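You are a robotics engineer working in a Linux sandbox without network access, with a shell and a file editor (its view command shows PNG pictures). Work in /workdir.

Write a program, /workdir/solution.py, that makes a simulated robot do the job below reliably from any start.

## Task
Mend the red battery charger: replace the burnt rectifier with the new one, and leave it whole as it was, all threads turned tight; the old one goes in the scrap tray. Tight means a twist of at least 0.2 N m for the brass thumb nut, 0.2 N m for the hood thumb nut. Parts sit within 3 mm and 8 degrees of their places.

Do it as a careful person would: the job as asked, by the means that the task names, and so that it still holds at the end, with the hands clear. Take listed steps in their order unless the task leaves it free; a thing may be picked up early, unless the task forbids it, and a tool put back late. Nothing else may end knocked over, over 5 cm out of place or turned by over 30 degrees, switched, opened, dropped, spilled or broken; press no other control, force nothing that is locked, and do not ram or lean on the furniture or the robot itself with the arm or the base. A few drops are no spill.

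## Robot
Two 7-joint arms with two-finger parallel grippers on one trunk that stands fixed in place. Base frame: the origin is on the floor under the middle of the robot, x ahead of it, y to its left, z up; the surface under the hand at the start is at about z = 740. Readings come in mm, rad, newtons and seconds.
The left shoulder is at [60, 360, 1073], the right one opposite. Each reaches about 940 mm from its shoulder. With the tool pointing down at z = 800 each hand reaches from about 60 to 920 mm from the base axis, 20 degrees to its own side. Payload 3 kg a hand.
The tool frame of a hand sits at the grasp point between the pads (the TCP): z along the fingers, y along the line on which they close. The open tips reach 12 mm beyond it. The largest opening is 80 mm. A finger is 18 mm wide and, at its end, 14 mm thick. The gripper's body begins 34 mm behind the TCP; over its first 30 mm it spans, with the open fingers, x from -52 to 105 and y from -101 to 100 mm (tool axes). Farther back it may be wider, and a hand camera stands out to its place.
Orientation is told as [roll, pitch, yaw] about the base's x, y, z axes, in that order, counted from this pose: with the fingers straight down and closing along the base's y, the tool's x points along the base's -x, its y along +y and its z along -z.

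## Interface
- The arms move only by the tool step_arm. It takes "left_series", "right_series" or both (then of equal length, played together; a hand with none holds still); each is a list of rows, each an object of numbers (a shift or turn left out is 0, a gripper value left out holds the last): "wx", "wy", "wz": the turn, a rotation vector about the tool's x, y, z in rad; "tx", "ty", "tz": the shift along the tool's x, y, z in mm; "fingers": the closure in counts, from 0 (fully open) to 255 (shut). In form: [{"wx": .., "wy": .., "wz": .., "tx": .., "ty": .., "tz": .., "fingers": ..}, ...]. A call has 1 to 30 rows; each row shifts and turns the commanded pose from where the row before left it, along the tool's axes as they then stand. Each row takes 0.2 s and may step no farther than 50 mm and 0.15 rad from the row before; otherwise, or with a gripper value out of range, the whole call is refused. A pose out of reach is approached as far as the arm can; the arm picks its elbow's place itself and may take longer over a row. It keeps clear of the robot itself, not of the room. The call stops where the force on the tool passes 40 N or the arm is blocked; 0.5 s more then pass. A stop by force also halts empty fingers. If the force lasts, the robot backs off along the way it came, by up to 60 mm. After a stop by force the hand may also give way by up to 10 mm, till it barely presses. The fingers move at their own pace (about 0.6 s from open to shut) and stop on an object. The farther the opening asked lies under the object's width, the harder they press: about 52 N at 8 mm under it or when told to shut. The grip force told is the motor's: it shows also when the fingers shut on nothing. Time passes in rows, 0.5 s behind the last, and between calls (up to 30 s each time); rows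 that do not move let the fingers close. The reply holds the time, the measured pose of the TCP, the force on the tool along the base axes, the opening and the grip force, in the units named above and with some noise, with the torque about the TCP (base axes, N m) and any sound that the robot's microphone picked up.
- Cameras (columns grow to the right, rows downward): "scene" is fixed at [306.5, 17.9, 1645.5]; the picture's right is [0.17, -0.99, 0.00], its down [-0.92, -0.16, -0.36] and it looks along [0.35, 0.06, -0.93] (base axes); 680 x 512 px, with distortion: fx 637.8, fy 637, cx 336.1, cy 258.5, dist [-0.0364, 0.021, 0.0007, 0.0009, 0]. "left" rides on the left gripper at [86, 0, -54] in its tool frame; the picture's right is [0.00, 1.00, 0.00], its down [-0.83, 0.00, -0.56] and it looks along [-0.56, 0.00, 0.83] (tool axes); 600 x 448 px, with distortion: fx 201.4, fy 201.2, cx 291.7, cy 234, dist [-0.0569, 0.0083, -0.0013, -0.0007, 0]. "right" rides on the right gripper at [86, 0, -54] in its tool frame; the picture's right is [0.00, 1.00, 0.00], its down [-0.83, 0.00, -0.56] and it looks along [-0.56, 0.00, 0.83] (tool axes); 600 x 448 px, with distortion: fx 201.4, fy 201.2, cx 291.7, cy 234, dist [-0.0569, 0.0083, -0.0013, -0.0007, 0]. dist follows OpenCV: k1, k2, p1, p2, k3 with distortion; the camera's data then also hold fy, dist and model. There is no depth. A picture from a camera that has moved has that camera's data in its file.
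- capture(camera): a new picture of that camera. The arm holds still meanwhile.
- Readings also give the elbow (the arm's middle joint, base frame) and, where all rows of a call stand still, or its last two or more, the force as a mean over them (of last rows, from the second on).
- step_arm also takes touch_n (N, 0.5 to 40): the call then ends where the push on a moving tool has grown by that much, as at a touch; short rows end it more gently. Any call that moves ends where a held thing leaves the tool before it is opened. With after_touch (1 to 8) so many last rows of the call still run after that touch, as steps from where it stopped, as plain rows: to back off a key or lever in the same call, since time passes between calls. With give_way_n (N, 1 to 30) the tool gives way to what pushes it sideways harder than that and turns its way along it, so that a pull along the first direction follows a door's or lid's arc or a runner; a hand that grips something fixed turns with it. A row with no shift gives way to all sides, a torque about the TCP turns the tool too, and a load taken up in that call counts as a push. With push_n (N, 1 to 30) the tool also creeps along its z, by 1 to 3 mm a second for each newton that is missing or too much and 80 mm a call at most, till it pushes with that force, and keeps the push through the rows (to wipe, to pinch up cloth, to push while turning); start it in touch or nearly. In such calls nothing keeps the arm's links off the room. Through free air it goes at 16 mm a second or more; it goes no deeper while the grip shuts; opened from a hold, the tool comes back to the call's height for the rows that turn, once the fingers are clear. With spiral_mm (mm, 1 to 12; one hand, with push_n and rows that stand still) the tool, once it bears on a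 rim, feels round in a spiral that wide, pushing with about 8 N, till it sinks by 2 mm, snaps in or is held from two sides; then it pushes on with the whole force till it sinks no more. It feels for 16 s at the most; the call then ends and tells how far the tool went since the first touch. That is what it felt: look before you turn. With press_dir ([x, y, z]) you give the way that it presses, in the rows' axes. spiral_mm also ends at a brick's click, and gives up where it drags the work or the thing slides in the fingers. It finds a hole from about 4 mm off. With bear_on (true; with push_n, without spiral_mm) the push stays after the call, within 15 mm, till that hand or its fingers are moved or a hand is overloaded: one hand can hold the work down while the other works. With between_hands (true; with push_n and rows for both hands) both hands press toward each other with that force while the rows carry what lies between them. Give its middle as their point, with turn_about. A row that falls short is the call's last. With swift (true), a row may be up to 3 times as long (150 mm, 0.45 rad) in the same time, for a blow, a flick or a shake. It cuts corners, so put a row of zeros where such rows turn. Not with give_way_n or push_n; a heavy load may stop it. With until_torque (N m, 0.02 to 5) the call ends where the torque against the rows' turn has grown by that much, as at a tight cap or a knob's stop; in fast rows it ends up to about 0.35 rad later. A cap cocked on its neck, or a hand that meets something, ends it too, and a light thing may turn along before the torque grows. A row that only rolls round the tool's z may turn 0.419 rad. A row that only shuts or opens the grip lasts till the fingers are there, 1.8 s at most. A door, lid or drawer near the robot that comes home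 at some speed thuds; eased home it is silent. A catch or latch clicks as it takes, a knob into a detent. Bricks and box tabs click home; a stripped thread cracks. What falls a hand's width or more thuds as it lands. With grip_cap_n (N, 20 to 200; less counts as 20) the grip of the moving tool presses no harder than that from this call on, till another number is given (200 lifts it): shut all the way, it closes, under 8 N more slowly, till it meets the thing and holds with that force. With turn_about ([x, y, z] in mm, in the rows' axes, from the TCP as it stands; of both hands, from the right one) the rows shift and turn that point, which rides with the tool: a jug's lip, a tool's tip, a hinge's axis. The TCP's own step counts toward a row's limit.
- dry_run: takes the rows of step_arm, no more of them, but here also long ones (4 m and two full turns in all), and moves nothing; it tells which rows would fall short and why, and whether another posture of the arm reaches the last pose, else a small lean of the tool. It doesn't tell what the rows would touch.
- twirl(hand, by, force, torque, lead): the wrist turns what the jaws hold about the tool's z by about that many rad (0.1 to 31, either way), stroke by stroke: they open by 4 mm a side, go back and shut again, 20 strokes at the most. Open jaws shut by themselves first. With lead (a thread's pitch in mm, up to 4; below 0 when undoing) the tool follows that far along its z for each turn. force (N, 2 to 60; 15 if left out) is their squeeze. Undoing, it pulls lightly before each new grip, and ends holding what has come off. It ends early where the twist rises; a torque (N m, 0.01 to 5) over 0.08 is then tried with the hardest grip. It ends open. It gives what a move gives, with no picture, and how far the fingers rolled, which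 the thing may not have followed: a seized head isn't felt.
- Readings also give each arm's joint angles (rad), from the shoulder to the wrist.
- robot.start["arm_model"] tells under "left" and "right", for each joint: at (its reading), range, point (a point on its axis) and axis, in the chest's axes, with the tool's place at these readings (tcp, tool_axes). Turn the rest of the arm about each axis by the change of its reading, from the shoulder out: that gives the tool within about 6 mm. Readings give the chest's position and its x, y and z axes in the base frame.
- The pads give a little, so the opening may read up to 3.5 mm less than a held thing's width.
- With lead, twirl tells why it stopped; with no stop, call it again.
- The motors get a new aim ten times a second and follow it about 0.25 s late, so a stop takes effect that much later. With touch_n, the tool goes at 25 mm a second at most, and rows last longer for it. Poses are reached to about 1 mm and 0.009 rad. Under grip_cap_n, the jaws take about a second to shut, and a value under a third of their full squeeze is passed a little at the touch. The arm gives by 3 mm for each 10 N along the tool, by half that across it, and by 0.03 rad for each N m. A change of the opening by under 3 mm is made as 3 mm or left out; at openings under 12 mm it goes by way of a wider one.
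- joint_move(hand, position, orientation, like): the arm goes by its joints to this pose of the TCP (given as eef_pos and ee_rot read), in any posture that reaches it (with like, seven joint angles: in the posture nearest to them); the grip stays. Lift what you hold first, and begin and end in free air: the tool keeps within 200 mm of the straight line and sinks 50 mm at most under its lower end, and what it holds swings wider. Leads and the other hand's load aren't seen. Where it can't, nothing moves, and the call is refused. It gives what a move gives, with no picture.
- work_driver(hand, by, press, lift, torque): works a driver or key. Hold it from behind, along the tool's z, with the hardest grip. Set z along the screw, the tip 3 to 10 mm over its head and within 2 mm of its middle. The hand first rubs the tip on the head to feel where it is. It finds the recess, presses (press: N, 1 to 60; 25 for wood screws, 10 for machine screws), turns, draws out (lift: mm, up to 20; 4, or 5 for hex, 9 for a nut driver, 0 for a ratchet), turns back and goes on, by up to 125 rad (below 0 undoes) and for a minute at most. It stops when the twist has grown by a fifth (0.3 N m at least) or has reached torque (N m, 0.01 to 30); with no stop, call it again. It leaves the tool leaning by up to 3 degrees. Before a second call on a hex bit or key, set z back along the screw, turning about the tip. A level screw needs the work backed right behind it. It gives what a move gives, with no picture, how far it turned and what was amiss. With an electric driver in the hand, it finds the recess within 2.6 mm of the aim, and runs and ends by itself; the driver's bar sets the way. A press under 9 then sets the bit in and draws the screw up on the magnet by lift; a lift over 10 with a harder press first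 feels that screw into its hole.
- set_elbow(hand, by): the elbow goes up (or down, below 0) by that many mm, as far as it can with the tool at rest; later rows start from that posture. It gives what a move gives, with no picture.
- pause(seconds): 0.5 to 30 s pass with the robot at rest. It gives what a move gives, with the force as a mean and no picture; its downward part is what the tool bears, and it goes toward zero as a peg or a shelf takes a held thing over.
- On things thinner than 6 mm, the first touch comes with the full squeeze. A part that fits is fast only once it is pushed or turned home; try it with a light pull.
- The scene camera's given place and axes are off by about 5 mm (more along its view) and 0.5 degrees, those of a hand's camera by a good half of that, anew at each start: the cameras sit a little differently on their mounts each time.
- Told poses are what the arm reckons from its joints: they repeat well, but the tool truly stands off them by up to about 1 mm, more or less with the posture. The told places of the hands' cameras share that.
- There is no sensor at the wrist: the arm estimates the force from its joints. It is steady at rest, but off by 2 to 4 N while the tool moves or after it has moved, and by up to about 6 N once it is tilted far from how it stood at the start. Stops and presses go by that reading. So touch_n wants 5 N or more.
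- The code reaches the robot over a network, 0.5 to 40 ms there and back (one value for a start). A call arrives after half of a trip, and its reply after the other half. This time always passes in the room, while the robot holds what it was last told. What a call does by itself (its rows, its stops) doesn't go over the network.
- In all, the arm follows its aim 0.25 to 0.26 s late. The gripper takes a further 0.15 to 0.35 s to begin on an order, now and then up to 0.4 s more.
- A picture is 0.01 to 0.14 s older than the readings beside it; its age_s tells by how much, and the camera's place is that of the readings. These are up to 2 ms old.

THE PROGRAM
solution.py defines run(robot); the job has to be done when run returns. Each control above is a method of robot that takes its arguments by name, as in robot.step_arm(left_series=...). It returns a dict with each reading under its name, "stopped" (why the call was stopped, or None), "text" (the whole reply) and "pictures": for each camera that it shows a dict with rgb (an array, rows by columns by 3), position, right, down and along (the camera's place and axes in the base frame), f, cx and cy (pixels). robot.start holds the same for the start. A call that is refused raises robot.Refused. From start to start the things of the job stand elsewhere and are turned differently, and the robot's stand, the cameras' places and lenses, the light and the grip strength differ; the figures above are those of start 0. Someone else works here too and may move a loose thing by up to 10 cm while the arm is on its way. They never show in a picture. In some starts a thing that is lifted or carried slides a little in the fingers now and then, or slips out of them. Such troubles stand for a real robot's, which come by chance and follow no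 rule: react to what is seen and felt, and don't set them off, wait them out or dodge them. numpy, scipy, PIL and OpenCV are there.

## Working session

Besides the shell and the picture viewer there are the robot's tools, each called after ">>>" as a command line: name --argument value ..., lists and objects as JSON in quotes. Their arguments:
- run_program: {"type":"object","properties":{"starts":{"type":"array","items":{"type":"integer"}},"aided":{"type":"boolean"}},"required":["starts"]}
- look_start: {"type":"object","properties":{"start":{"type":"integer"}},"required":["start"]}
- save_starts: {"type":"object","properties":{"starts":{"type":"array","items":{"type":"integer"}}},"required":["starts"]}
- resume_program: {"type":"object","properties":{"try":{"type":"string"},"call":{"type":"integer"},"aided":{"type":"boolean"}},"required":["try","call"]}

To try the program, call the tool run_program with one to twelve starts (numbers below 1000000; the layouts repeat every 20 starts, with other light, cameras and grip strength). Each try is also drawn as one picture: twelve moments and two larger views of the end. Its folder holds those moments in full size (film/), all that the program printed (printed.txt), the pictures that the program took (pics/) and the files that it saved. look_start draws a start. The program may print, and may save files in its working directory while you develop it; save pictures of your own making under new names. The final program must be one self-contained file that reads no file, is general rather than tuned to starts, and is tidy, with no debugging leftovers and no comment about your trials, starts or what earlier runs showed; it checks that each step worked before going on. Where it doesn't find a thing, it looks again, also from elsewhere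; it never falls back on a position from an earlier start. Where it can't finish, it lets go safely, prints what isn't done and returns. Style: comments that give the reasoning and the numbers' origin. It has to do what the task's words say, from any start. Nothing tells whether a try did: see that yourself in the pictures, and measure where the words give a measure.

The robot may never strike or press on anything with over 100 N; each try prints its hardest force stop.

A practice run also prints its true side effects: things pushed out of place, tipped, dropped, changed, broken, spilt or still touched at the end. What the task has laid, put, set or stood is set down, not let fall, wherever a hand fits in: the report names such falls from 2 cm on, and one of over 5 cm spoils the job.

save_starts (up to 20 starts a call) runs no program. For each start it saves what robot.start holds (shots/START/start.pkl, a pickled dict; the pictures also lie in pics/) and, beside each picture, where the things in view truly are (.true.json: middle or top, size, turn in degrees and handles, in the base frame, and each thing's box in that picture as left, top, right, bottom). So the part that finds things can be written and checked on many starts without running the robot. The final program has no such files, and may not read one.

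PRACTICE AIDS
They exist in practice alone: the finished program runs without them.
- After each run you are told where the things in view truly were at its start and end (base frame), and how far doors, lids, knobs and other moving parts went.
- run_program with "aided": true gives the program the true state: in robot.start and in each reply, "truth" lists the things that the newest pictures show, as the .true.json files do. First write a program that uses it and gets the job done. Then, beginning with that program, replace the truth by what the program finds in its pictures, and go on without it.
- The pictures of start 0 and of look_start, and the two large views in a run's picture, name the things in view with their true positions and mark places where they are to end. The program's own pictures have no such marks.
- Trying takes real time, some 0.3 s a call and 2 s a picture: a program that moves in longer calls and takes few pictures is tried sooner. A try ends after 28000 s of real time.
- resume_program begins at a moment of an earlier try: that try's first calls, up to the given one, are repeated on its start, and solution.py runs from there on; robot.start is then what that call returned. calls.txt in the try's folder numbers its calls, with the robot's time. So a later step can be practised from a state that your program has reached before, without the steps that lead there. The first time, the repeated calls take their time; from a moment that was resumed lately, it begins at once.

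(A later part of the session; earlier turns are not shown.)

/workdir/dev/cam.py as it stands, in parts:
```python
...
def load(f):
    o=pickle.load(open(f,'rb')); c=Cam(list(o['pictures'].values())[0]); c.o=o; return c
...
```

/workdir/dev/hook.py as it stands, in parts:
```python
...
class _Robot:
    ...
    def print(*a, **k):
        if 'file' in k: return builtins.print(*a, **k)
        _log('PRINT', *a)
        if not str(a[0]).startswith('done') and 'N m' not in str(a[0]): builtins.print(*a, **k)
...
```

```bash
cd /workdir && cat src/d_kit.py src/e_find.py src/f_arm.py
```

```text
# ---------------------------------------------------------------- the kit
# Sizes in mm, measured on the parts. The charger's frame lies on the table under
# the hood's middle, x from its front to its back, y along the handle.

HOOD_TOP, WALL_TOP, POST_TIP = 99.0, 96.5, 114.0
POSTS = [(-42.0, 70.0), (42.0, -70.0)]
STUD, STUD_TIP = (0.0, -35.7), 95.0
PITCH, THREAD = 0.7, 5.0            # M4; a nut comes free this far above its seat
X, Y = np.eye(3)[:2]


def outline(a, b, z=0.0, step=5.0, corner=0.0):
    return np.vstack([line((s * a, corner - b, z), (s * a, b - corner, z), step=step) for s in (1, -1)]
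                     + [line((corner - a, s * b, z), (a - corner, s * b, z), step=step) for s in (1, -1)])


def stud_model(xy, tip):
    return np.vstack([ring(1.7, tip, n=8, xy=xy), flanks(2, tip - 13, tip, xy, 2)])


NUT = np.vstack([ring(12.75, 7, 1, 24, rim=True), ring(12.75, -2.1, -1, 24, rim=True),
                 flanks(12.75, -2, 7), ring(2.5, 7, 1, 10), ring(2.5, -7, -1, 10)])
SINK = np.vstack([ring(21, -9.5, -1, 40, rim=True), flanks(21, -9.5, 9.5, step=3),
                  ring(3.1, 9.5), ring(8, 9.5), ring(3.1, -9.5, -1)])
DOT = np.array([-11.5, -11.5, 6.0])         # a rectifier's red dot, as it has to lie in the charger
RECTIFIER = np.vstack([block((-15.9, -15.9, -6), (15.9, 15.9, 6)), ring(3.3, 6), ring(3.3, -6, -1),
                       ring(2.7, 6, n=8, xy=DOT[:2])])
HOOD = outline(62, 88, step=4)
CLOSED = np.vstack([outline(62, 88, HOOD_TOP, 4)] + [ring(12.75, HOOD_TOP + 13.9, n=24, xy=p) for p in POSTS])
CHASSIS = np.vstack(
    [line((s * x, -84, WALL_TOP), (s * x, 84, WALL_TOP), step=6) for s in (1, -1) for x in (57.8, 60.4)]
    + [line((s * 57.8, t * 84, 15), (s * 57.8, t * 84, WALL_TOP), -s * X, t * Y, 6) for s, t in grid((1, -1), (1, -1))]
    + [line((-57, s * 84, 15), (57, s * 84, 15), step=6) for s in (1, -1)]
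    + [moved(outline(13.9, 32.7, 71.6, 4), pose((0, 29.4, 0)))]         # the transformer's core
    + [stud_model(p, POST_TIP) for p in POSTS])
TRAY = outline(40, 50, 0, 3, 10)
TRAY_RIM, TRAY_FLOOR, BOARD_TOP = 29.0, 13.0, 9.0


def ramp(value, zero, one):
    return np.clip((value - zero) / (one - zero), 0, 1)


def tint(name, rgb):
    """How well a colour fits a kind, from 0 to 1. Ratios are used, since the light changes;
    the cameras' casts move them by under a tenth."""
    r, g, b = np.moveaxis(rgb + 8, -1, 0)
    light, warm, green = (r + g + b) / 3, r / b, 2 * g / (r + b)
    plain = ramp(green, 1.12, 1.06) * ramp(green, 0.86, 0.92)
    if name == 'red':
        return ramp(r / g, 1.3, 1.5) * ramp(g / b, 1.45, 1.25)
    if name == 'gold':
        return ramp(warm, 1.9, 2.5) * ramp(g / b, 1.5, 1.9)
    if name == 'silver':
        return plain * ramp(warm, 1.35, 1.15) * ramp(light, 70, 100)
    if name == 'black':
        return ramp(light, 55, 35)
    return plain * ramp(warm, 1.6, 1.35) * ramp(light, 115, 85)


class Part:
    """A loose thing. Heights count from its origin: top (its upper face), foot (what it stands
    on) and hold (the TCP; the fingertips then stay 2 to 4 mm above the foot or the seat)."""

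    def __init__(self, name, model, colour, size, top, foot, hold, span, ways=0, seat=None):
        self.name, self.model, self.colour, self.size = name, model, colour, size
        self.top, self.foot, self.hold, self.span = top, foot, hold, span
        self.ways = ways            # in how many directions it can be gripped; 0 if round
        self.seat = seat            # its place in the charger
        self.pose = None            # where it was last seen or put
        self.grip = None            # its pose in the tool's frame while it is held
        self.seated = seat is not None


def make_parts():
    nuts = [Part('hood nut', NUT, 'dark', (24, 24), 7, -7, 7.3, 25, 0, (*p, HOOD_TOP + 7)) for p in POSTS]
    return (nuts,
            Part('hood', HOOD, 'red', (124, 176), 0, -80, 29, 14, 2, (0, 0, HOOD_TOP)),
            Part('brass nut', NUT, 'gold', (24, 24), 7, -7, 7.5, 25, 0, (*STUD, 87)),
            Part('heat sink', SINK, 'black', (38, 38), 9.5, -9.5, 11.5, 42, 0, (*STUD, 70.5)),
            Part('burnt rectifier', RECTIFIER, 'dark', (32, 32), 6, -15, 9.5, 32, 4, (*STUD, 55)),
            Part('new rectifier', RECTIFIER, 'silver', (32, 32), 6, -15, 10, 32, 4, (*STUD, 55)))


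# ---------------------------------------------------------------- finding

def spots(views, colour, size, z, near, radius, count=4):
    """Likely poses of a patch of that colour and size at height z, the best first."""
    cell = max(1.5, min(size) / 25)
    steps = np.arange(-radius - max(size), radius + max(size), cell)
    xy = grid(steps, steps).reshape(len(steps), len(steps), 2)
    P = np.dstack([xy + near[:2], np.full(xy.shape[:2], z)])
    seen = [v.shows(P).astype(np.float32) for v in views]
    likely = sum(tint(colour, v.colour(P)) * s for v, s in zip(views, seen)).astype(np.float32)
    seen = sum(seen)
    band = max(6, min(size) / 6)
    steps = np.arange(-int(0.75 * max(size) / cell) - 5, int(0.75 * max(size) / cell) + 6) * cell
    best, yaws = np.full(seen.shape, -1.0), np.zeros(seen.shape)
    for yaw in np.arange(0, PI / 2 - 0.01, PI / 12) if size[0] == size[1] else np.arange(0, PI - 0.01, PI / 36):
        beyond = (np.abs(grid(steps, steps) @ turn(UP * yaw)[:2, :2]) - np.array(size) / 2).max(1)
        shares = []
        for zone in (beyond < 0, (beyond > 2) & (beyond < 2 + band)):
            kernel = (zone / zone.sum()).reshape(len(steps), -1).astype(np.float32)
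            shares.append(cv2.filter2D(likely, -1, kernel) / np.maximum(cv2.filter2D(seen, -1, kernel), 0.8))
        score = shares[0] - 0.8 * shares[1]
        yaws, best = np.where(score > best, yaw, yaws), np.maximum(score, best)
    best[norm(xy) > radius] = -1
    found = []
    while len(found) < count and best.max() > 0.2:
        i = np.unravel_index(best.argmax(), best.shape)
        found.append(flat(P[i], yaws[i]))
        best[norm(xy - xy[i]) < 0.7 * min(size)] = -1
    return found


def snap(views, model, T, within, yaws=(0,), dz=0.0):
    """The best fit of a level model within so many mm of T and at these turns from it."""
    steps = np.arange(-within, within + 0.1, 1.0 if within < 9 else 1.5)
    shifts = grid(steps, steps, (0,))
    tries = []
    for yaw in yaws:
        turned = nudged(T, np.array([0, 0, 0, 0, 0, yaw]))
        scores = sweep(views, model, turned, shifts)
        tries.append((scores.max(), nudged(turned, np.r_[shifts[scores.argmax()], 0, 0, 0])))
    tries.sort(key=lambda t: -t[0])
    leeway = [3, 3, dz, 0, 0, 0.1 if len(yaws) > 1 else 0]
    return max((fit(views, model, T, leeway) for _, T in tries[:3]), key=lambda f: f[1])


def share(views, colour, T, points):
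    """How much of these points of a thing at T has that colour."""
    P = at(T, points)
    seen = [tint(colour, v.colour(P))[v.shows(P)] for v in views]
    return float(np.concatenate(seen + [[0]]).mean())


# ---------------------------------------------------------------- an arm

class Dropped(Exception):
    """The held part has left the fingers."""


class Stuck(Exception):
    """The job cannot go on."""


REACH = 795             # mm from the shoulder with the tool down; the arm is straight at 802
WRIST = (-3.4, 1.85)    # the last joint's range, less 0.25 rad at each end
TOUCH = 6               # N; the force reading of a moving arm is off by up to 4


def hand_points(opening):
    """The underside of the gripper in the tool's frame: fingers, body, cable and camera."""
    points = [(x, s * (opening / 2 + y), z) for x in (-9, 0, 9) for s in (1, -1)
              for y, z in ((0, 12), (7, 12), (14, 12), (14, -5), (20, -12), (26, -20))]
    for xs, ys, z in (((-22, 22), 101, -34), ((-33, 33), 101, -46), ((-52, -33), 70, -55), ((33, 105), 30, -42)):
        points += [(x, y, z) for x, y in grid(np.linspace(*xs, int((xs[1] - xs[0]) / 8) + 2),
                                              np.linspace(-ys, ys, ys // 4 + 1))]
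    return np.array(points, float)


class Arm:
    def __init__(self, robot, side):
        self.robot, self.side = robot, side
        self.sign = 1 if side == 'left' else -1
        self.shoulder = np.array(robot.start['arm_model'][side]['point'][0][:2], float)
        self.mount = np.zeros(6)        # how far the camera sits off its told place
        self.load = None
        self.yaw = 0.0                  # of the aim, counted on beyond half a turn
        self.read(robot.start)
        self.sync()

    def read(self, reply):
        def get(name):
            return np.array(reply[f'{self.side}_{name}'], float)
        R = Rotation.from_euler('xyz', get('ee_rot')).as_matrix() @ np.diag([-1.0, 1.0, -1.0])
        self.tool = pose(get('eef_pos'), R)
        self.width, self.twist = float(get('width')), float(get('wrist_torque')[2])

    def sync(self):
        self.aim = self.tool.copy()
        self.yaw += wrap(yaw_of(self.tool) - self.yaw)

    def yaws(self, p):
        """The tool's lowest and highest yaw at p; the wrist turns with the arm's heading."""
        heading = 1.25 * np.arctan2(*(p[:2] - self.shoulder)[::-1])
        return sorted(heading + self.sign * q for q in WRIST)

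    def unwound(self, T):
        middle = np.mean(self.yaws(T[:3, 3]))
        return middle + wrap(yaw_of(T) - middle)

    def reaches(self, T):
        low, high = self.yaws(T[:3, 3])
        wrist = at(T, (0, 0, -207))
        return norm(wrist[:2] - self.shoulder) < REACH and low - 0.01 <= self.unwound(T) <= high + 0.01

    def run(self, rows, **how):
        """Play rows and keep track of the commanded pose. Tells why it stopped, if it did."""
        for i in range(0, len(rows), 30):
            part = rows[i:i + 30]
            reply = self.robot.step_arm(**{f'{self.side}_series': part}, **how)
            self.read(reply)
            before = self.yaw
            for row in part:
                step = np.array([row.get(k, 0.0) for k in ('tx', 'ty', 'tz', 'wx', 'wy', 'wz')])
                self.aim = self.aim @ pose(step[:3], turn(step[3:]))
                self.yaw += wrap(yaw_of(self.aim) - self.yaw)
            short = norm(self.aim[:3, 3] - self.tool[:3, 3]) > 6
            why = reply['stopped'] or ('it fell short' if short and 'push_n' not in how else None)
            if why or 'push_n' in how:
                self.yaw = (self.yaw + before) / 2
                self.sync()
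            if self.load and (self.width < self.load.span - 7 or 'left the tool' in (why or '')):
                raise Dropped
            if why:
                return why
        return None

    def path(self, T, step):
        """Rows along a straight line to T, with the wrist going the way that its range allows."""
        yaws = np.array([self.yaw, self.unwound(T)])
        first, last = (turn(-UP * y) @ P[:3, :3] for y, P in zip(yaws, (self.aim, T)))
        lean = Rotation.from_matrix(first.T @ last).as_rotvec()
        shift = T[:3, 3] - self.aim[:3, 3]
        n = int(max(norm(shift) / step, (abs(yaws[1] - yaws[0]) + norm(lean)) / 0.14)) + 1
        poses = [pose(self.aim[:3, 3] + s * shift, turn(UP * (yaws @ [1 - s, s])) @ first @ turn(s * lean))
                 for s in np.linspace(0, 1, n + 1)]
        steps = [inv(a) @ b for a, b in zip(poses, poses[1:])]
        return [dict(zip(('tx', 'ty', 'tz', 'wx', 'wy', 'wz'),
                         map(float, (*S[:3, 3], *Rotation.from_matrix(S[:3, :3]).as_rotvec())))) for S in steps]

    def go(self, T, step=40, **how):
        return self.run(self.path(T, step), **how)

    def shift(self, d, step=40, **how):
        return self.go(pose(d) @ self.aim, step, **how)

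    def rise(self, z, step=25):
        if self.aim[2, 3] < z - 0.5:
            self.shift(UP * (z - self.aim[2, 3]), step)

    def travel(self, T, height, opening=None):
        """Up to that height, across, and down at 50 mm/s, at which a stop stays well under 100 N."""
        height = max(height, T[2, 3])
        self.rise(height)
        over = pose(UP * (height - T[2, 3])) @ T
        if self.load is None and abs(self.unwound(T) - self.yaw) > 1 and abs(self.aim[2, 2]) > 0.999:
            self.run(rolls(np.clip(self.unwound(T), *self.yaws(self.aim[:3, 3])) - self.yaw))
        rows = self.path(over, 45)
        if opening:
            rows[0].update(jaws(opening))
        why = self.run(rows)
        if why:
            raise Stuck(f'the {self.side} arm was stopped on its way ({why})')
        if height > T[2, 3]:
            self.go(T, 10)

    def settle(self, T):
        """Trim the aim till the tool stands at T; joint friction alone leaves up to 1 mm."""
        self.go(T, 8)
        for _ in range(4):
            miss = np.r_[T[:3, 3] - self.tool[:3, 3],
                         Rotation.from_matrix(T[:3, :3] @ self.tool[:3, :3].T).as_rotvec()]
            if norm(miss[:2]) < 0.35 and abs(miss[2]) < 0.7 and norm(miss[3:]) < 0.007:
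                break
            self.go(nudged(self.aim, 0.7 * miss))

    def lower(self, z, beyond=0.0):
        """Sink to height z, or so far beyond it, till something is touched. Tells how far above z
        the tool stayed. An early stop is tried again a little harder, as it may be a false one."""
        for force in (TOUCH, TOUCH + 3):
            self.shift(UP * (z - beyond - self.tool[2, 3]), 4, touch_n=force)
            if self.tool[2, 3] < z + 1.5:
                break
        return self.tool[2, 3] - z

    def look(self):
        picture = self.robot.capture(camera=self.side)['pictures'][self.side]
        return View(picture, self.tool, self.width, self.mount)


def jaws(opening):
    return {'fingers': int(round(255 * (1 - opening / 80)))}


def rolls(angle, step=0.41):
    """Rows that change a downward tool's yaw by this angle."""
    n = int(abs(angle) / step) + 1
    return [{'wz': float(-angle / n)}] * n
```

```bash
cd /workdir && sed -n 1,330p src/g_job.py
```

```text
# ---------------------------------------------------------------- the job

CARRY = 150             # TCP over the table on the way: above the handle (133) and all that is parked
TIGHT = 0.36            # N m: near twice what is asked, and under the 0.5 at which the pads slip


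class Job:
    def __init__(self, robot):
        self.robot = robot
        self.arms = [Arm(robot, 'left'), Arm(robot, 'right')]
        self.arm = self.worker = None
        self.nuts, self.hood, self.brass, self.sink, self.old, self.new = make_parts()
        self.parts = [*self.nuts, self.hood, self.brass, self.sink, self.old, self.new]
        self.new.seated = False
        self.table = 740.0                  # as the task gives it; measured below
        self.charger = self.board = self.tray = self.foam = self.bare = None
        self.done = 0

    def steps(self):
        steps = [('find the charger', self.survey)]
        for nut in self.nuts:
            steps += [('undo a hood nut', self.undo, nut), ('lay that nut aside', self.bring, nut, self.park)]
        steps += [('lift off the hood', self.bring, self.hood, self.park),
                  ('look inside', self.look_inside),
                  ('undo the brass nut', self.undo, self.brass),
                  ('lay the brass nut aside', self.bring, self.brass, self.park),
                  ('take off the heat sink', self.bring, self.sink, self.park),
                  ('scrap the burnt rectifier', self.bring, self.old, self.scrap),
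                  ('plug in the new rectifier', self.bring, self.new, self.mount),
                  ('put back the heat sink', self.bring, self.sink, self.mount),
                  ('put on the brass nut', self.bring, self.brass, self.mount),
                  ('tighten the brass nut', self.tighten, self.brass),
                  ('put back the hood', self.bring, self.hood, self.mount)]
        for nut in self.nuts:
            steps += [('put on a hood nut', self.bring, nut, self.mount), ('tighten that nut', self.tighten, nut)]
        return steps

    def mend(self):
        for name, action, *things in self.steps()[self.done:]:
            action(*things)
            self.done += 1
            print('done:', name)
        self.rest(self.arm)

    # ------------------------------------------------------------ the arms

    def rest(self, arm):
        """Out to its own side and high up, clear of the other arm and of the cameras' view."""
        place = down((arm.shoulder[0] + 360, arm.shoulder[1] + 150 * arm.sign, self.table + 340), 0)
        arm.rise(self.table + 260)
        arm.go(place, 45)

    def other(self):
        return self.arms[self.arm is self.arms[0]]

    def use(self, arm):
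        if arm is not self.arm:
            self.arm = arm
            self.rest(self.other())
            arm.rise(self.table + 260)

    def travel(self, T, opening=None):
        arm = self.arm
        height = self.table + (POST_TIP + 12 + arm.load.hold + 80 if arm.load is self.hood else CARRY)
        if norm(T[:2, 3] - arm.aim[:2, 3]) < 10 and abs(arm.unwound(T) - arm.yaw) < 0.2:
            height = arm.aim[2, 3]
        elif arm.aim[2, 3] > height + 60:
            height += 60
        arm.travel(T, height, opening)

    def view_of(self, p, height, yaw=0.0, back=0.0):
        """A picture of point p from that height over the table, as near as the arm reaches."""
        arm = self.arm
        xy = p[:2] - back * np.array([np.cos(yaw), np.sin(yaw)])
        out = xy - arm.shoulder
        xy = arm.shoulder + out * min(1, (REACH - 20) / norm(out))
        low, high = arm.yaws(xy)
        T = down((*xy, self.table + height), yaw)
        self.travel(down(T[:3, 3], np.clip(arm.unwound(T), low, high)), 80)
        return arm.look()

    # ------------------------------------------------------------ finding the charger

    def survey(self):
        pictures = self.robot.start['pictures']
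        views = [View(pictures['scene'])] + [View(pictures[a.side], a.tool) for a in self.arms]
        for height in (0, 300, 340):
            if height:
                for arm in self.arms:
                    self.use(arm)
                    views.append(self.view_of(arm.shoulder + [440, -200 * arm.sign], height))
                self.rest(self.arm)
                views.append(View(self.robot.capture(camera='scene')['pictures']['scene']))
            for T in spots(views, 'red', self.hood.size, self.table + HOOD_TOP, np.array([550, 0]), 500, 1 + height // 150):
                if self.measure(flat((*T[:2, 3], self.table), wrap(yaw_of(T), PI))):
                    return
        raise Stuck('the charger was not found')

    def measure(self, charger):
        """Go and see whether that is the charger; if so, take stock of all that stands round it."""
        self.use(min(self.arms, key=lambda a: norm(charger[:2, 3] - a.shoulder)))
        front = self.view_of(charger[:3, 3], 270, back=190)
        charger = self.hood_in([front], charger)
        if charger is None:
            return False
        self.worker = min(self.arms, key=lambda a: norm(at(charger, [(*p, 0) for p in POSTS])[:, :2] - a.shoulder).max())
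        if self.worker is not self.arm:
            self.use(self.worker)
            front = self.view_of(charger[:3, 3], 270, back=190)
        charger, views = self.calibrate(charger, 10, 0)
        if charger is None:
            return False
        self.charger = self.board = charger
        self.table = charger[2, 3]
        front.remount(self.arm.mount)
        self.note_seats()
        self.map_table([front] + views)
        self.find_tray(views + [front])
        self.new.pose = self.foam = self.find_new(views + [front])
        self.feel_table()
        self.use(self.other())
        self.calibrate(self.charger, 0, 3)
        return True

    def hood_in(self, views, near):
        """The charger's rough pose from the red of its hood."""
        for T in spots(views, 'red', self.hood.size, self.table + HOOD_TOP, near[:3, 3], 110, 1):
            if share(views, 'red', T, grid(np.arange(-50, 51, 20), np.arange(-75, 76, 15), (0,))) > 0.45:
                return flat((*T[:2, 3], self.table), wrap(yaw_of(T), PI))
        return None

    def calibrate(self, charger, hood_leeway, camera_leeway):
        """Look at the hood from four sides: that gives both its pose and the camera's mount. It
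        cannot tell the camera's height from the hood's, so only one of the two is left free."""
        arm = self.arm
        low, high = arm.yaws(charger[:3, 3])
        views = [self.view_of(charger[:3, 3], 200, yaw) for yaw in np.linspace(high - 0.3, low + 0.3, 4)]
        guess = self.hood_in(views, charger)
        if guess is None:
            return None, views

        def place(x):
            for v in views:
                v.remount(x[6:])
            return moved(CLOSED, nudged(guess, x[:6]))

        x, score = solve(views, place, np.zeros(12), [10, 10, hood_leeway, 0, 0, 0.1, 3, 3, camera_leeway, 0.005, 0.005, 0.005],
                         reaches=(12, 10, 8, 6, 5, 4, 3, 2, 2, 1.5, 1.5))
        if score < 0.35:
            return None, views
        arm.mount = x[6:]
        return nudged(guess, x[:6]), views

    def note_seats(self):
        for part in self.parts:
            if part.seated:
                part.pose = self.charger @ pose(part.seat)

    def map_table(self, views):
        """Note where the bare table top shows in any of the views, in cells of 5 mm."""
        steps = np.arange(-450, 451, 5.0)
        P = grid(steps, steps, (0,)) + self.board[:3, 3]
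        colours = [np.log(v.colour(P) + 8) for v in views]
        hues = [c - c.mean(1, keepdims=True) for c in colours]
        seen = [v.shows(P) for v in views]
        local = at(inv(self.board), P)
        near = seen[0] & (local[:, 0] < -120) & (norm(local) < 300)
        hue, light = np.median(hues[0][near], 0), np.median(colours[0][near])
        bare = np.any([s & (norm(h - hue) < 0.075) & (np.abs(c.mean(1) - light) < 0.55)
                       for s, h, c in zip(seen, hues, colours)], 0)
        bare = cv2.medianBlur(bare.reshape(len(steps), -1).astype(np.uint8), 3)
        self.bare = cv2.distanceTransform(np.pad(bare, 1), cv2.DIST_L2, 5)[1:-1, 1:-1] * 5

    def room(self, P):
        """How far these points lie from the nearest thing on the table at the start."""
        i = np.clip(np.round((P[..., :2] - self.board[:2, 3] + 450) / 5).astype(int), 0, len(self.bare) - 1)
        return self.bare[i[..., 0], i[..., 1]]

    def find_tray(self, views, near=None, radius=350):
        near = self.charger[:3, 3] if near is None else near
        fits = [snap(views, TRAY, T, 8, np.arange(-0.15, 0.16, 0.05))
                for T in spots(views, 'silver', (80, 100), self.table + TRAY_RIM, near, radius, 3)]
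        T, score = max(fits, key=lambda f: f[1], default=(None, 0))
        if score > 0.33:
            self.tray = T
        return score > 0.33

    def find_new(self, views):
        fits = [self.recognise(self.new, views, T @ pose((0, 0, -6)), 6)
                for T in spots(views, 'silver', (32, 32), self.table + 33, self.charger[:3, 3], 350)]
        T, score = max(fits, key=lambda f: f[1], default=(None, 0))
        return T if score > 0.35 else None

    def feel_table(self):
        """Touch the table with the fingertips; what the camera made of its height was off by the
        error of the camera's own height."""
        arm = self.arm
        spot = self.free_spot(self.nuts[0], pose((0, 0, 7), np.diag([-1.0, 1.0, -1.0])))
        self.travel(pose(UP * 22) @ spot, 30)
        arm.lower(self.table + 12, 12)
        error = arm.tool[2, 3] - 12 - self.table
        arm.shift(UP * 30)
        if abs(error) > 9:
            raise Stuck('the table is not where the camera shows it')
        arm.mount[2] -= error
        self.table += error
        for name in ('charger', 'board', 'tray', 'foam'):
            if getattr(self, name) is not None:
                setattr(self, name, pose(UP * error) @ getattr(self, name))
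        self.new.pose = self.foam
        self.note_seats()

    def look_inside(self):
        """The hood looks the same from both ends; the transformer and the brass nut tell which is which."""
        view = self.view_of(self.charger[:3, 3], 185, yaw_of(self.charger) - self.arm.sign * PI / 2)
        self.find_charger([view])
        ends = [self.charger @ flat((0, 0, 0), yaw) for yaw in (0, PI)]
        self.charger = max(ends, key=lambda T: self.recognise(self.brass, [view], T @ pose(self.brass.seat), 4)[1])
        if self.charger is ends[1]:
            self.hood.pose = self.hood.pose @ flat((0, 0, 0), PI)
            for nut in self.nuts:
                nut.seat = (-nut.seat[0], -nut.seat[1], nut.seat[2])
        self.note_seats()

    def find_charger(self, views):
        """Follow the charger, which stands loose, in pictures taken close to it."""
        model = CHASSIS if not self.hood.seated else moved(HOOD, pose(self.hood.seat))
        for within, yaws in ((3, (-0.01, 0.01)), (25, np.arange(-0.2, 0.21, 0.025))):
            T, score = snap(views, model, self.charger, within, yaws)
            if score > 0.36:
                self.charger = T
                self.note_seats()
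                return True
        return False

    # ------------------------------------------------------------ what is in the way

    def blocks(self, but=None):
        """All known things as boxes: a frame, the corners in it, and the top's height."""
        t, c = self.table, self.charger
        boxes = [(self.board, (-105, -250), (105, 210), t + BOARD_TOP), (c, (-74, -60), (-60, 0), t + 50),
                 (c, (-60, -84), (60, 84), t + 15), (c, (-14, -4), (14, 63), t + 72), (c, (-27, 8), (27, 52), t + 58),
                 (c @ pose((*STUD, 0)), (-17, -17), (17, 17), t + 49), (c @ pose((*STUD, 0)), (-2, -2), (2, 2), t + STUD_TIP)]
        boxes += [(c, (x - 1.5, -84), (x + 1.5, 84), t + WALL_TOP) for x in (-59, 59)]
        boxes += [(c @ pose((*p, 0)), (-4, -4), (4, 4), t + POST_TIP) for p in POSTS]
        if self.foam is not None:
            boxes.append((self.foam, (-22, -22), (22, 22), t + 21))
        if self.tray is not None:
            boxes.append((self.tray, (-40, -50), (40, 50), t + TRAY_FLOOR))
            boxes += [(self.tray, (x - 2, -50), (x + 2, 50), t + TRAY_RIM) for x in (-38, 38)]
            boxes += [(self.tray, (-40, y - 2), (40, y + 2), t + TRAY_RIM) for y in (-48, 48)]
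        for part in self.parts:
            if part is not but and part.pose is not None and part.grip is None:
                half = np.array(part.size) / 2 + 1
                boxes.append((flat(part.pose[:3, 3], yaw_of(part.pose)), -half, half, part.pose[2, 3] + part.top))
                if part is self.hood:
                    boxes.append((part.pose, (-7, -46), (7, 46), part.pose[2, 3] + 34))
        return boxes

    def heights(self, P, but=None, margin=0.0):
        """The height of the known things under these points."""
        z = np.full(len(P), self.table)
        for T, low, high, top in self.blocks(but):
            xy = (P[:, :2] - T[:2, 3]) @ T[:2, :2]
            inside = np.all((xy > np.array(low) - margin) & (xy < np.array(high) + margin), 1)
            z[inside] = np.maximum(z[inside], top)
        return z

    def clearance(self, tool, opening, but=None, margin=3.0):
        """How far the gripper stays above the known things, and how much of it hangs low over others."""
        P = at(tool, hand_points(opening))
        z = self.heights(P, but, margin)
        strange = (z == self.table) & (self.room(P) == 0) & (P[:, 2] < self.table + 125)
        return (P[:, 2] - z).min(), strange.mean()

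    def free_spot(self, part, grip, arms=None):
        """The nearest tool pose that stands the part on bare table, with room for the open hand."""
        arm = self.arm
        steps = np.arange(-440, 441, 10.0)
        P = grid(steps, steps, (0,)) + self.board[:3, 3] * [1, 1, 0] + UP * (self.table - part.foot)
        P = P[(self.room(P) > min(part.size) / 2 + 25) & (P[:, 0] < self.charger[0, 3])]
        for a in arms or [arm]:
            P = P[norm(P[:, :2] - a.shoulder) < REACH - 50]
        if part is self.hood:               # the tray and the new rectifier have to stay within reach of the fingers
            for T in (self.tray, self.new.pose):
                P = P if T is None else P[norm(P[:, :2] - T[:2, 3]) > 205]
        rim = grid(*[np.linspace(-s / 2 - 20, s / 2 + 20, s // 10 + 5) for s in part.size], (0,))
        for p in P[np.argsort(norm(P[:, :2] - arm.tool[:2, 3]))][:600]:
            for yaw in (0,) if part is self.hood else (0, PI / 2, -PI / 2, PI):
                T = flat(p, yaw + yaw_of(arm.aim @ grip))
                tool = T @ inv(grip)
                ground = at(T, rim)
                if arm.reaches(tool) and self.room(ground).min() > 0 and self.heights(ground, part).max() == self.table:
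                    gap, strange = self.clearance(tool, part.span + 20, part, 12)
                    if gap > -1 and strange < 0.02:
                        return tool
        raise Stuck(f'there is no room on the table for the {part.name}')

    # ------------------------------------------------------------ seeing a part

    def recognise(self, part, views, T, within):
        """The part's pose near T if it stands upright there, and how sure that is."""
        T = flat(T[:3, 3], yaw_of(T))
        yaws = np.arange(-0.2, 0.21, 0.1 if part.ways == 4 else 0.025) if part.ways else (0,)
        T, score = snap(views, part.model, T, within, yaws)
        if part.ways == 4:
            T = max((T @ flat((0, 0, 0), k * PI / 2) for k in range(4)),
                    key=lambda T: share(views, 'red', T, DOT + grid((-1, 1), (-1, 1), (0,))))
            T, score = fit(views, part.model, T, [2, 2, 0, 0, 0, 0.05])
        face = grid(*[np.array([-0.25, 0.25]) * s for s in part.size], (part.top,))
        return T, score * (0.4 + 0.6 * ramp(share(views, part.colour, T, face), 0.15, 0.6))

    def search(self, part, near):
        """Look for a part that isn't where it was, from farther off and from several sides."""
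        for height, yaw in ((230, 0), (230, -PI / 2), (230, PI / 2), (300, 0)):
            views = [self.view_of(near, height, yaw, back) for back in (60, -10)]
            fits = []
            for floor in {round(z) for z in self.heights(near + grid(*[np.arange(-150, 151, 10)] * 2, (0,)), part)}:
                z = floor - part.foot
                for T in spots(views, part.colour, part.size, z + part.top, near, 200, 3):
                    T = T @ pose((0, 0, -part.top))
                    if abs(self.heights(T[None, :3, 3], part)[0] - floor) < 1 and not self.taken(part, T):
                        fits.append(self.recognise(part, views, T, 6))
            T, score = max(fits, key=lambda f: f[1], default=(None, 0))
            if score > 0.4:
                if part is self.hood:       # it looks the same from both ends and cannot have turned far
                    T = flat(T[:3, 3], yaw_of(self.charger) + wrap(yaw_of(T) - yaw_of(self.charger), PI))
                part.pose, part.seated = T, False
```

```bash
cd /workdir && sed -n 330,640p src/g_job.py; cat src/z_run.py; ls runs runs/020 dev
```

```text
                part.pose, part.seated = T, False
                return
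        raise Stuck(f'the {part.name} was not found')

    def taken(self, part, T):
        return any(p is not part and p.pose is not None and norm(p.pose[:3, 3] - T[:3, 3]) < 12 for p in self.parts)

    def check_grip(self, part, view):
        """Measure how the part sits in the fingers. Tells how far it leans."""
        hand = [view.from_tool()]
        steps = np.arange(-12, 12.1, 1.0)
        shifts = grid(steps, (0,), steps)
        best = fit(hand, part.model, part.grip, [2, 0.5, 0.3 if part is not self.hood else 2, 0, 0.03, 0.02 * bool(part.ways)])
        for lean in np.arange(-0.6, 0.61, 0.15) if best[1] < 0.45 else ():
            T = nudged(part.grip, np.array([0, 0, 0, 0, lean, 0]))
            T = nudged(T, np.r_[shifts[sweep(hand, part.model, T, shifts).argmax()], 0, 0, 0])
            T, score = fit(hand, part.model, T, [2, 0.5, 2, 0, 0.1, 0.02 * bool(part.ways)])
            if score > max(best[1] * 1.25, 0.45):
                best = T, score
        if best[1] > 0.3:
            part.grip = best[0]
        return np.arccos(min(1, abs(part.grip[2, 2])))

    # ------------------------------------------------------------ taking and putting

    def bring(self, part, put):
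        """Get the part to where put sets it, taking it up again wherever it falls."""
        for _ in range(8):
            try:
                if part.grip is None:
                    self.take(part, put == self.mount)
                if put(part):
                    return
            except Dropped:
                print(f'the {part.name} slipped out of the fingers')
                near = (self.arm.tool @ part.grip)[:3, 3]
                self.arm.load = part.grip = part.pose = None
                part.seated = False
                self.search(part, near)
        raise Stuck(f'the {part.name} would not go into its place')

    def grips(self, part, for_seat):
        """Ways to take the part as it lies, the best first: an arm and a tool pose."""
        p = at(part.pose, (0, 0, part.hold))
        inside = part in (self.sink, self.old, self.new) and norm(at(inv(self.charger), p)[:2] - STUD) < 5
        if inside or part.ways == 2:        # between the walls the fingers only fit across the charger
            yaws = yaw_of(self.charger if inside else part.pose) + np.array([-PI / 2, PI / 2])
        else:
            yaws = yaw_of(part.pose) + np.arange(0, 2 * PI - 0.01, PI / 2 if part.ways else PI / 6)
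        options = []
        for arm in self.arms:
            for yaw in yaws:
                tool = down(p, yaw)
                gap, strange = (0, 0) if inside else self.clearance(tool, part.span + 12, part)
                if arm.reaches(tool) and gap > -1.5:
                    grip = inv(tool) @ part.pose
                    seats = self.seatings(arm, part, grip) if for_seat else [tool]
                    swing = min([abs(arm.unwound(T) - arm.unwound(tool)) for T in seats], default=20)
                    cost = swing + 10 * strange + 4 * (arm is not self.worker)
                    options.append((cost + 0.2 * abs(arm.unwound(tool) - np.mean(arm.yaws(p))), arm, tool))
        return [o[1:] for o in sorted(options, key=lambda o: o[0])]

    def take(self, part, for_seat):
        failed = 0
        for _ in range(8):
            if part.pose is None:
                self.search(part, self.charger[:3, 3])
            options = self.grips(part, for_seat)
            if not options:
                raise Stuck(f'the {part.name} lies where the fingers cannot get at it')
            arm, tool = options[failed // 2 % len(options)]
            self.use(arm)
            self.travel(pose(UP * (45 if part is not self.hood else 55)) @ tool, part.span + 12)
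            view = arm.look()
            if part.seated:
                self.find_charger([view])
            T, score = self.recognise(part, [view], part.pose, 8)
            if score < 0.3:
                self.search(part, part.pose[:3, 3])
                continue
            tool = down(at(T, (0, 0, part.hold)), yaw_of(tool) + wrap(yaw_of(T) - yaw_of(part.pose), PI / 2))
            part.pose = T
            arm.settle(pose(UP * (part.top - part.hold + 16 if part is not self.hood else 21)) @ tool)
            if arm.lower(tool[2, 3]) < 3:
                arm.run([jaws(0), {}])
                if abs(arm.width - part.span) < 4:
                    self.hold(part)
                    return
                arm.run([jaws(part.span + 12)])
            arm.shift(UP * 45, 10)
            failed += 1
        raise Stuck(f'the {part.name} could not be gripped')

    def hold(self, part):
        part.grip = inv(self.arm.tool) @ part.pose
        part.grip[1, 3] = 0                 # the fingers centre it
        self.arm.load = part

    def lift(self, part):
        """Draw the part straight up, gently while it is on its stud or pins."""
        if part.pose is not None:
            part.pose, part.seated = None, False
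            self.arm.shift(UP * 18, 6)

    def let_go(self, part, opening=12):
        arm = self.arm
        part.pose, part.grip, arm.load = arm.tool @ part.grip, None, None
        arm.run([jaws(part.span + opening)])
        arm.shift(UP * 45, 15)

    def set_down(self, part, tool):
        """Lower the part till it stands; a slide in the fingers makes that come early."""
        self.lift(part)
        self.travel(pose(UP * 25) @ tool)
        if self.arm.lower(tool[2, 3], 6) > 20:
            raise Stuck(f'something is in the way of the {part.name}')
        z = (tool @ part.grip)[2, 3]
        self.let_go(part)
        part.pose = flat((*part.pose[:2, 3], z), yaw_of(part.pose))

    def park(self, part, arms=None):
        self.set_down(part, self.free_spot(part, level(part.grip), arms))
        return True

    def scrap(self, part):
        if self.tray is None:
            raise Stuck('the scrap tray was not found')
        arm = self.arm
        self.lift(part)
        for _ in range(3):
            p = self.tray[:3, 3] + UP * (TRAY_FLOOR - TRAY_RIM - part.foot + part.hold)
            tools = [down(p, yaw) for yaw in arm.yaw + np.arange(0, 2 * PI, PI / 12)]
            tools = [T for T in tools if arm.reaches(T) and self.clearance(T, part.span + 8, part, 1)[0] > 0]
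            if not tools:
                raise Stuck('the hand does not fit at the scrap tray')
            tool = min(tools, key=lambda T: abs(arm.unwound(T) - arm.yaw) + 10 * self.clearance(T, 40, part)[1])
            self.travel(pose(UP * 75) @ tool)
            if self.find_tray([arm.look()], p, 110) and norm(self.tray[:2, 3] - p[:2]) < 4:
                break
        self.set_down(part, tool)
        return True

    def stroke(self, arm, nut):
        """The lower of the two yaws, half a turn apart, between which a nut is worked. Beside the
        handle the fingers have to open along its end, 0.62 rad off the charger's axes."""
        low, high = arm.yaws(at(self.charger, nut.seat))
        start = (low + high - PI) / 2
        if nut in self.nuts:
            start += wrap(yaw_of(self.charger) - 0.62 - start, PI)
        return float(np.clip(start, low + 0.02, high - PI - 0.02))

    def seatings(self, arm, part, grip):
        """The tool poses from which this arm can put the part, held so, on its seat."""
        seat = self.charger @ pose(part.seat)
        if part.ways:
            tools = [seat @ inv(grip)]
        else:
            yaws = np.array([-PI / 2, PI / 2]) + yaw_of(seat) if part is self.sink else self.stroke(arm, part) + np.array([0, PI])
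            tools = [pose(seat[:3, 3] - at(down((0, 0, 0), yaw), grip[:3, 3])) @ down((0, 0, 0), yaw) for yaw in yaws]
        if part is self.new:
            tools = [T for T in tools if abs(np.sin(yaw_of(T) - yaw_of(seat))) > 0.9]
        tools = [T for T in tools if arm.reaches(T)]
        return sorted(tools, key=lambda T: abs(arm.unwound(T) - arm.yaw))

    def mount(self, part):
        """Put a part on its stud or studs, and see that it has gone all the way down."""
        arm = self.arm
        if not self.seatings(arm, part, level(part.grip)):
            return not self.park(part, self.arms)
        threaded = part.model is NUT
        tip = self.table + (POST_TIP if part in (*self.nuts, self.hood) else STUD_TIP)
        mouth = part.foot if part.ways != 4 else -6         # where the stud enters
        above = tip - mouth - self.table - part.seat[2]     # from the seat up to where it does
        self.lift(part)
        self.travel(pose(UP * (above + (22 if part is not self.hood else 12))) @ self.seatings(arm, part, level(part.grip))[0])
        view = arm.look()
        if part is not self.hood:
            self.find_charger([view])
        if self.check_grip(part, view) > 0.09:
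            return not self.park(part)
        tool = self.seatings(arm, part, level(part.grip) if part is not self.hood else part.grip)[0]
        z = tool[2, 3] + (THREAD if threaded else 0)
        arm.settle(pose(UP * (above + 4)) @ tool)
        for _ in range(3):
            if arm.lower(z, 3) < 4.5:
                break
            arm.run([{}] * 3, push_n=8, spiral_mm=4)
        else:
            arm.rise(tool[2, 3] + above + 12, 8)
            return not self.park(part)
        self.let_go(part, 11)
        part.pose = flat((*at(self.charger, part.seat)[:2], self.table + part.seat[2] + THREAD * threaded), yaw_of(part.pose))
        view = arm.look()
        T, score = self.recognise(part, [view], part.pose, 8)
        part.seated = score > 0.3 and norm(T[:2, 3] - part.pose[:2, 3]) < 4
        part.pose = T
        return part.seated

    # ------------------------------------------------------------ threads

    def centre_on(self, nut, yaw, raised):
        """Bring the open fingers over a nut that sits so far above its seat. Gives the tool's pose
        for a nut that is home."""
        arm = self.arm
        for _ in range(3):
            T = self.charger @ pose(nut.seat) @ pose(UP * raised)
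            self.travel(down(at(T, UP * (nut.hold + 42)), yaw), nut.span + 11)
            view = arm.look()
            self.find_charger([view])
            seen, score = self.recognise(nut, [view], self.charger @ pose(nut.seat) @ pose(UP * raised), 5)
            if score > 0.3 and norm(seen[:2, 3] - T[:2, 3]) < 8:
                tool = down(at(seen, UP * (nut.hold - raised)), yaw)
                arm.settle(pose(UP * (raised + 15)) @ tool)
                if arm.lower(tool[2, 3] + raised) < 2.5:
                    return tool
                arm.shift(UP * 20, 10)
        raise Stuck(f'the fingers could not be set round the {nut.name}')

    def new_grip(self, nut, tool, yaw):
        """Open, turn back to that yaw and grip again at the tool's place. The fingers' backs clear
        the handle only if the hand goes up by 12 mm for the way back."""
        arm = self.arm
        up = arm.path(down(tool[:3, 3] + 12 * UP, arm.yaw), 40)
        arm.run([jaws(nut.span + 11)] + up + rolls(yaw - arm.yaw) + [{'tz': 6.0}] * 2 + [jaws(0)])

    def comes_along(self):
        """Pull by 2 mm: a free nut follows, one on its thread holds the hand back."""
        arm = self.arm
        z = arm.tool[2, 3]
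        arm.run([{'tz': -2.0}, {}])
        return arm.tool[2, 3] - z > 1.1

    def undo(self, nut):
        self.use(self.worker)
        arm = self.arm
        low = self.stroke(arm, nut)
        home = self.centre_on(nut, low, 0)
        arm.run([jaws(0)])
        for stroke in range(1, 31):
            if abs(arm.width - nut.span) > 4:
                raise Stuck(f'the {nut.name} is not between the fingers')
            raised = min(stroke * PITCH / 2, THREAD)
            arm.run(rolls(PI))
            if raised > THREAD / 2 and self.comes_along():
                nut.pose = flat(arm.tool[:3, 3] - UP * nut.hold, yaw_of(arm.tool))
                self.hold(nut)
                return
            self.new_grip(nut, pose(UP * raised) @ home, low)
        raise Stuck(f'the {nut.name} does not come off')

    def tighten(self, nut):
        self.use(self.worker)
        arm = self.arm
        low = self.stroke(arm, nut)
        home = self.centre_on(nut, low + PI, THREAD)
        arm.run([jaws(0)])
        raised, idle, twists = THREAD, [0.1], [0, 0]
        for _ in range(36):
            caught = raised < THREAD
            if not caught:
                arm.run([{'tz': 1.5}])      # about 5 N, for the thread to catch
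            far = raised > 2 * PITCH
            stopped = arm.run(rolls(-PI, 0.41 if far else 0.2), until_torque=0.32 if far else 0.24)
            if stopped or arm.twist - np.median(idle) > 0.25:
                twists.append(self.snug(np.median(idle), low))
                if twists[-1] > TIGHT or sorted(twists)[-2] > 0.75 * TIGHT:
                    break
            else:
                idle.append(arm.twist)
            if not caught:
                arm.run([{'tz': -1.5}])
                caught = not self.comes_along()
                if not caught:
                    arm.run([{'tz': 2.0}])
            raised = max(raised - caught * (low + PI - arm.yaw) * PITCH / (2 * PI), 0)
            self.new_grip(nut, pose(UP * raised) @ home, low + PI)
        else:
            raise Stuck(f'the {nut.name} does not get tight')
        arm.run([jaws(nut.span + 11)])
        arm.shift(UP * 45, 15)
        print(f'{nut.name}: about {max(twists):.2f} N m', raised)
        nut.pose, nut.seated = self.charger @ pose(nut.seat), True

    def snug(self, idle, low):
        """Turn on in small steps and give the highest twist, as a mean of four readings; single
        ones scatter by 0.07 N m. Pads that slip over a corner of the nut bite again within 0.8 rad."""
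        arm, readings, best = self.arm, [], 0.0
        while arm.yaw > low - 0.2 and len(readings) < 24 and best < TIGHT:
            arm.run(rolls(-0.04) + [{}])
            readings.append(arm.twist - idle)
            if len(readings) >= 4:
                best = max(best, np.mean(readings[-4:]))
                if best < 0.15:
                    break
        return best

    def give_up(self, why):
        print(f'stopped: {why}')
        print('not done:', '; '.join(step[0] for step in self.steps()[self.done:]))


def run(robot):
    job = Job(robot)
    try:
        job.mend()
    except (Stuck, robot.Refused) as why:
        job.give_up(why)
dev:
base.py
cam.py
e1.py
e10.py
e11.py
e12.py
e13.py
e14.py
e15.py
e2.py
e3.py
e4.py
e5.py
e6.py
e7.py
e8.py
e9.py
hook.py
lib.py
sl.sh
t1.py
t2.py
t3.py
t4.py
t5.py
t6.py
t7.py

runs:
002_start0
003_start0
004_start0
005_start0
006_start0
007_start0
008_start0
009_start0
010_start0
011_start9
012_start9
013_start9
014_start9
015_start9
016_start9
017_start27
018_start27
019_start20
019_start21
019_start23
019_start25
020_start22
020_start24
020_start26
020_start30
020_start31
020_start32
020_start33
020_start34
020_start35
020_start36
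020_start45
020_start48ls: cannot access 'runs/020': No such file or directory
```

```bash
cd /workdir && ls runs/020_start31 | grep -v '^v0\|^ck' ; for d in 019_start20 019_start25 020_start30 020_start31 020_start32 020_start34 020_start48 020_start22; do echo "== $d"; cat runs/$d/printed.txt | head -20; done; python - <<'E'
import pickle,numpy as np
o=pickle.load(open('/workdir/shots/'+sorted(__import__('os').listdir('/workdir/shots'))[0]+'/start.pkl','rb'))
print(o.keys())
am=o['arm_model']
for k,v in am.items():
    if isinstance(v,dict):
        for a,b in v.items(): print(k,a,b)
    else: print(k,v)
E
```

```text
calls.txt
film
film.png
log.txt
pics
printed.txt
solution.py
== 019_start20
the heat sink slipped out of the fingers
steps done 20 real 1355 s
== 019_start25
stopped: the new rectifier lies where the fingers cannot get at it
not done: plug in the new rectifier; put back the heat sink; put on the brass nut; tighten the brass nut; put back the hood; put on a hood nut; tighten that nut; put on a hood nut; tighten that nut
steps done 11 real 606 s
== 020_start30
the hood nut slipped out of the fingers
stopped: the hood nut was not found
not done: lay that nut aside; lift off the hood; look inside; undo the brass nut; lay the brass nut aside; take off the heat sink; scrap the burnt rectifier; plug in the new rectifier; put back the heat sink; put on the brass nut; tighten the brass nut; put back the hood; put on a hood nut; tighten that nut; put on a hood nut; tighten that nut
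steps done 4 real 381 s
== 020_start31
the hood slipped out of the fingers
steps done 20 real 1337 s
== 020_start32
the new rectifier slipped out of the fingers
stopped: the new rectifier lies where the fingers cannot get at it
not done: plug in the new rectifier; put back the heat sink; put on the brass nut; tighten the brass nut; put back the hood; put on a hood nut; tighten that nut; put on a hood nut; tighten that nut
steps done 11 real 629 s
== 020_start34
the new rectifier slipped out of the fingers
stopped: the new rectifier lies where the fingers cannot get at it
not done: plug in the new rectifier; put back the heat sink; put on the brass nut; tighten the brass nut; put back the hood; put on a hood nut; tighten that nut; put on a hood nut; tighten that nut
steps done 11 real 657 s
== 020_start48
the burnt rectifier slipped out of the fingers
stopped: the burnt rectifier lies where the fingers cannot get at it
not done: scrap the burnt rectifier; plug in the new rectifier; put back the heat sink; put on the brass nut; tighten the brass nut; put back the hood; put on a hood nut; tighten that nut; put on a hood nut; tighten that nut
steps done 10 real 617 s
== 020_start22
stopped: the right arm was stopped on its way (it fell short)
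not done: plug in the new rectifier; put back the heat sink; put on the brass nut; tighten the brass nut; put back the hood; put on a hood nut; tighten that nut; put on a hood nut; tighten that nut
steps done 11 real 660 s
dict_keys(['stopped', 'text', 't', 'left_eef_pos', 'left_ee_rot', 'left_ft_force', 'left_wrist_torque', 'left_width', 'left_grip_force', 'left_joint angles', 'left_elbow', 'right_eef_pos', 'right_ee_rot', 'right_ft_force', 'right_wrist_torque', 'right_width', 'right_grip_force', 'right_joint angles', 'right_elbow', 'chest position', 'chest axes', 'pictures', 'arm_model'])
left at [0.01588, -0.22986, 0.00401, 2.38988, 0.00244, 0.9814, 0.01885]
left range [[-2.86234, 2.86234], [-1.72788, 1.72788], [-2.86234, 2.86234], [0.10472, 3.03687], [-2.86234, 2.86234], [-0.57596, 3.12414], [-3.64774, 2.07694]]
left point [[60.0, 360.0, 0.0], [60.0, 360.0, 0.0], [-12.0, 361.1, 307.7], [68.3, 359.5, 326.5], [433.3, 352.5, 181.7], [433.3, 352.5, 181.7], [521.4, 350.7, 74.7]]
left axis [[0.0, 0.0, -1.0], [0.0159, 0.9999, 0.0], [0.2278, -0.0036, -0.9737], [0.0198, 0.9998, 0.0009], [-0.8313, 0.0159, 0.5557], [0.0184, 0.9998, -0.0011], [-0.0003, 0.0011, 1.0]]
left slides [False, False, False, False, False, False, False]
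left tcp [521.4, 350.6, -25.3]
left tool_axes [[-1.0, -0.0005, -0.0003], [-0.0005, 1.0, -0.0011], [0.0003, -0.0011, -1.0]]
right at [0.15481, 0.06999, 0.08447, 1.94726, -0.00698, 1.12382, 0.24295]
right range [[-2.86234, 2.86234], [-1.72788, 1.72788], [-2.86234, 2.86234], [0.10472, 3.03687], [-2.86234, 2.86234], [-0.57596, 3.12414], [-3.64774, 2.07694]]
right point [[60.0, -360.0, 0.0], [60.0, -360.0, 0.0], [81.8, -356.6, 315.2], [161.8, -337.1, 309.5], [532.8, -246.1, 218.2], [532.8, -246.1, 218.2], [618.3, -225.0, 111.3]]
right axis [[0.0, 0.0, 1.0], [-0.1543, 0.988, 0.0], [0.069, 0.0108, 0.9976], [-0.2368, 0.9715, 0.0059], [0.8758, 0.2161, -0.4315], [-0.2397, 0.9708, -0.0004], [0.0008, -0.0002, -1.0]]
right slides [False, False, False, False, False, False, False]
right tcp [618.4, -225.0, 11.3]
right tool_axes [[-1.0, 0.0009, -0.0008], [0.0009, 1.0, -0.0002], [0.0008, -0.0002, -1.0]]
```

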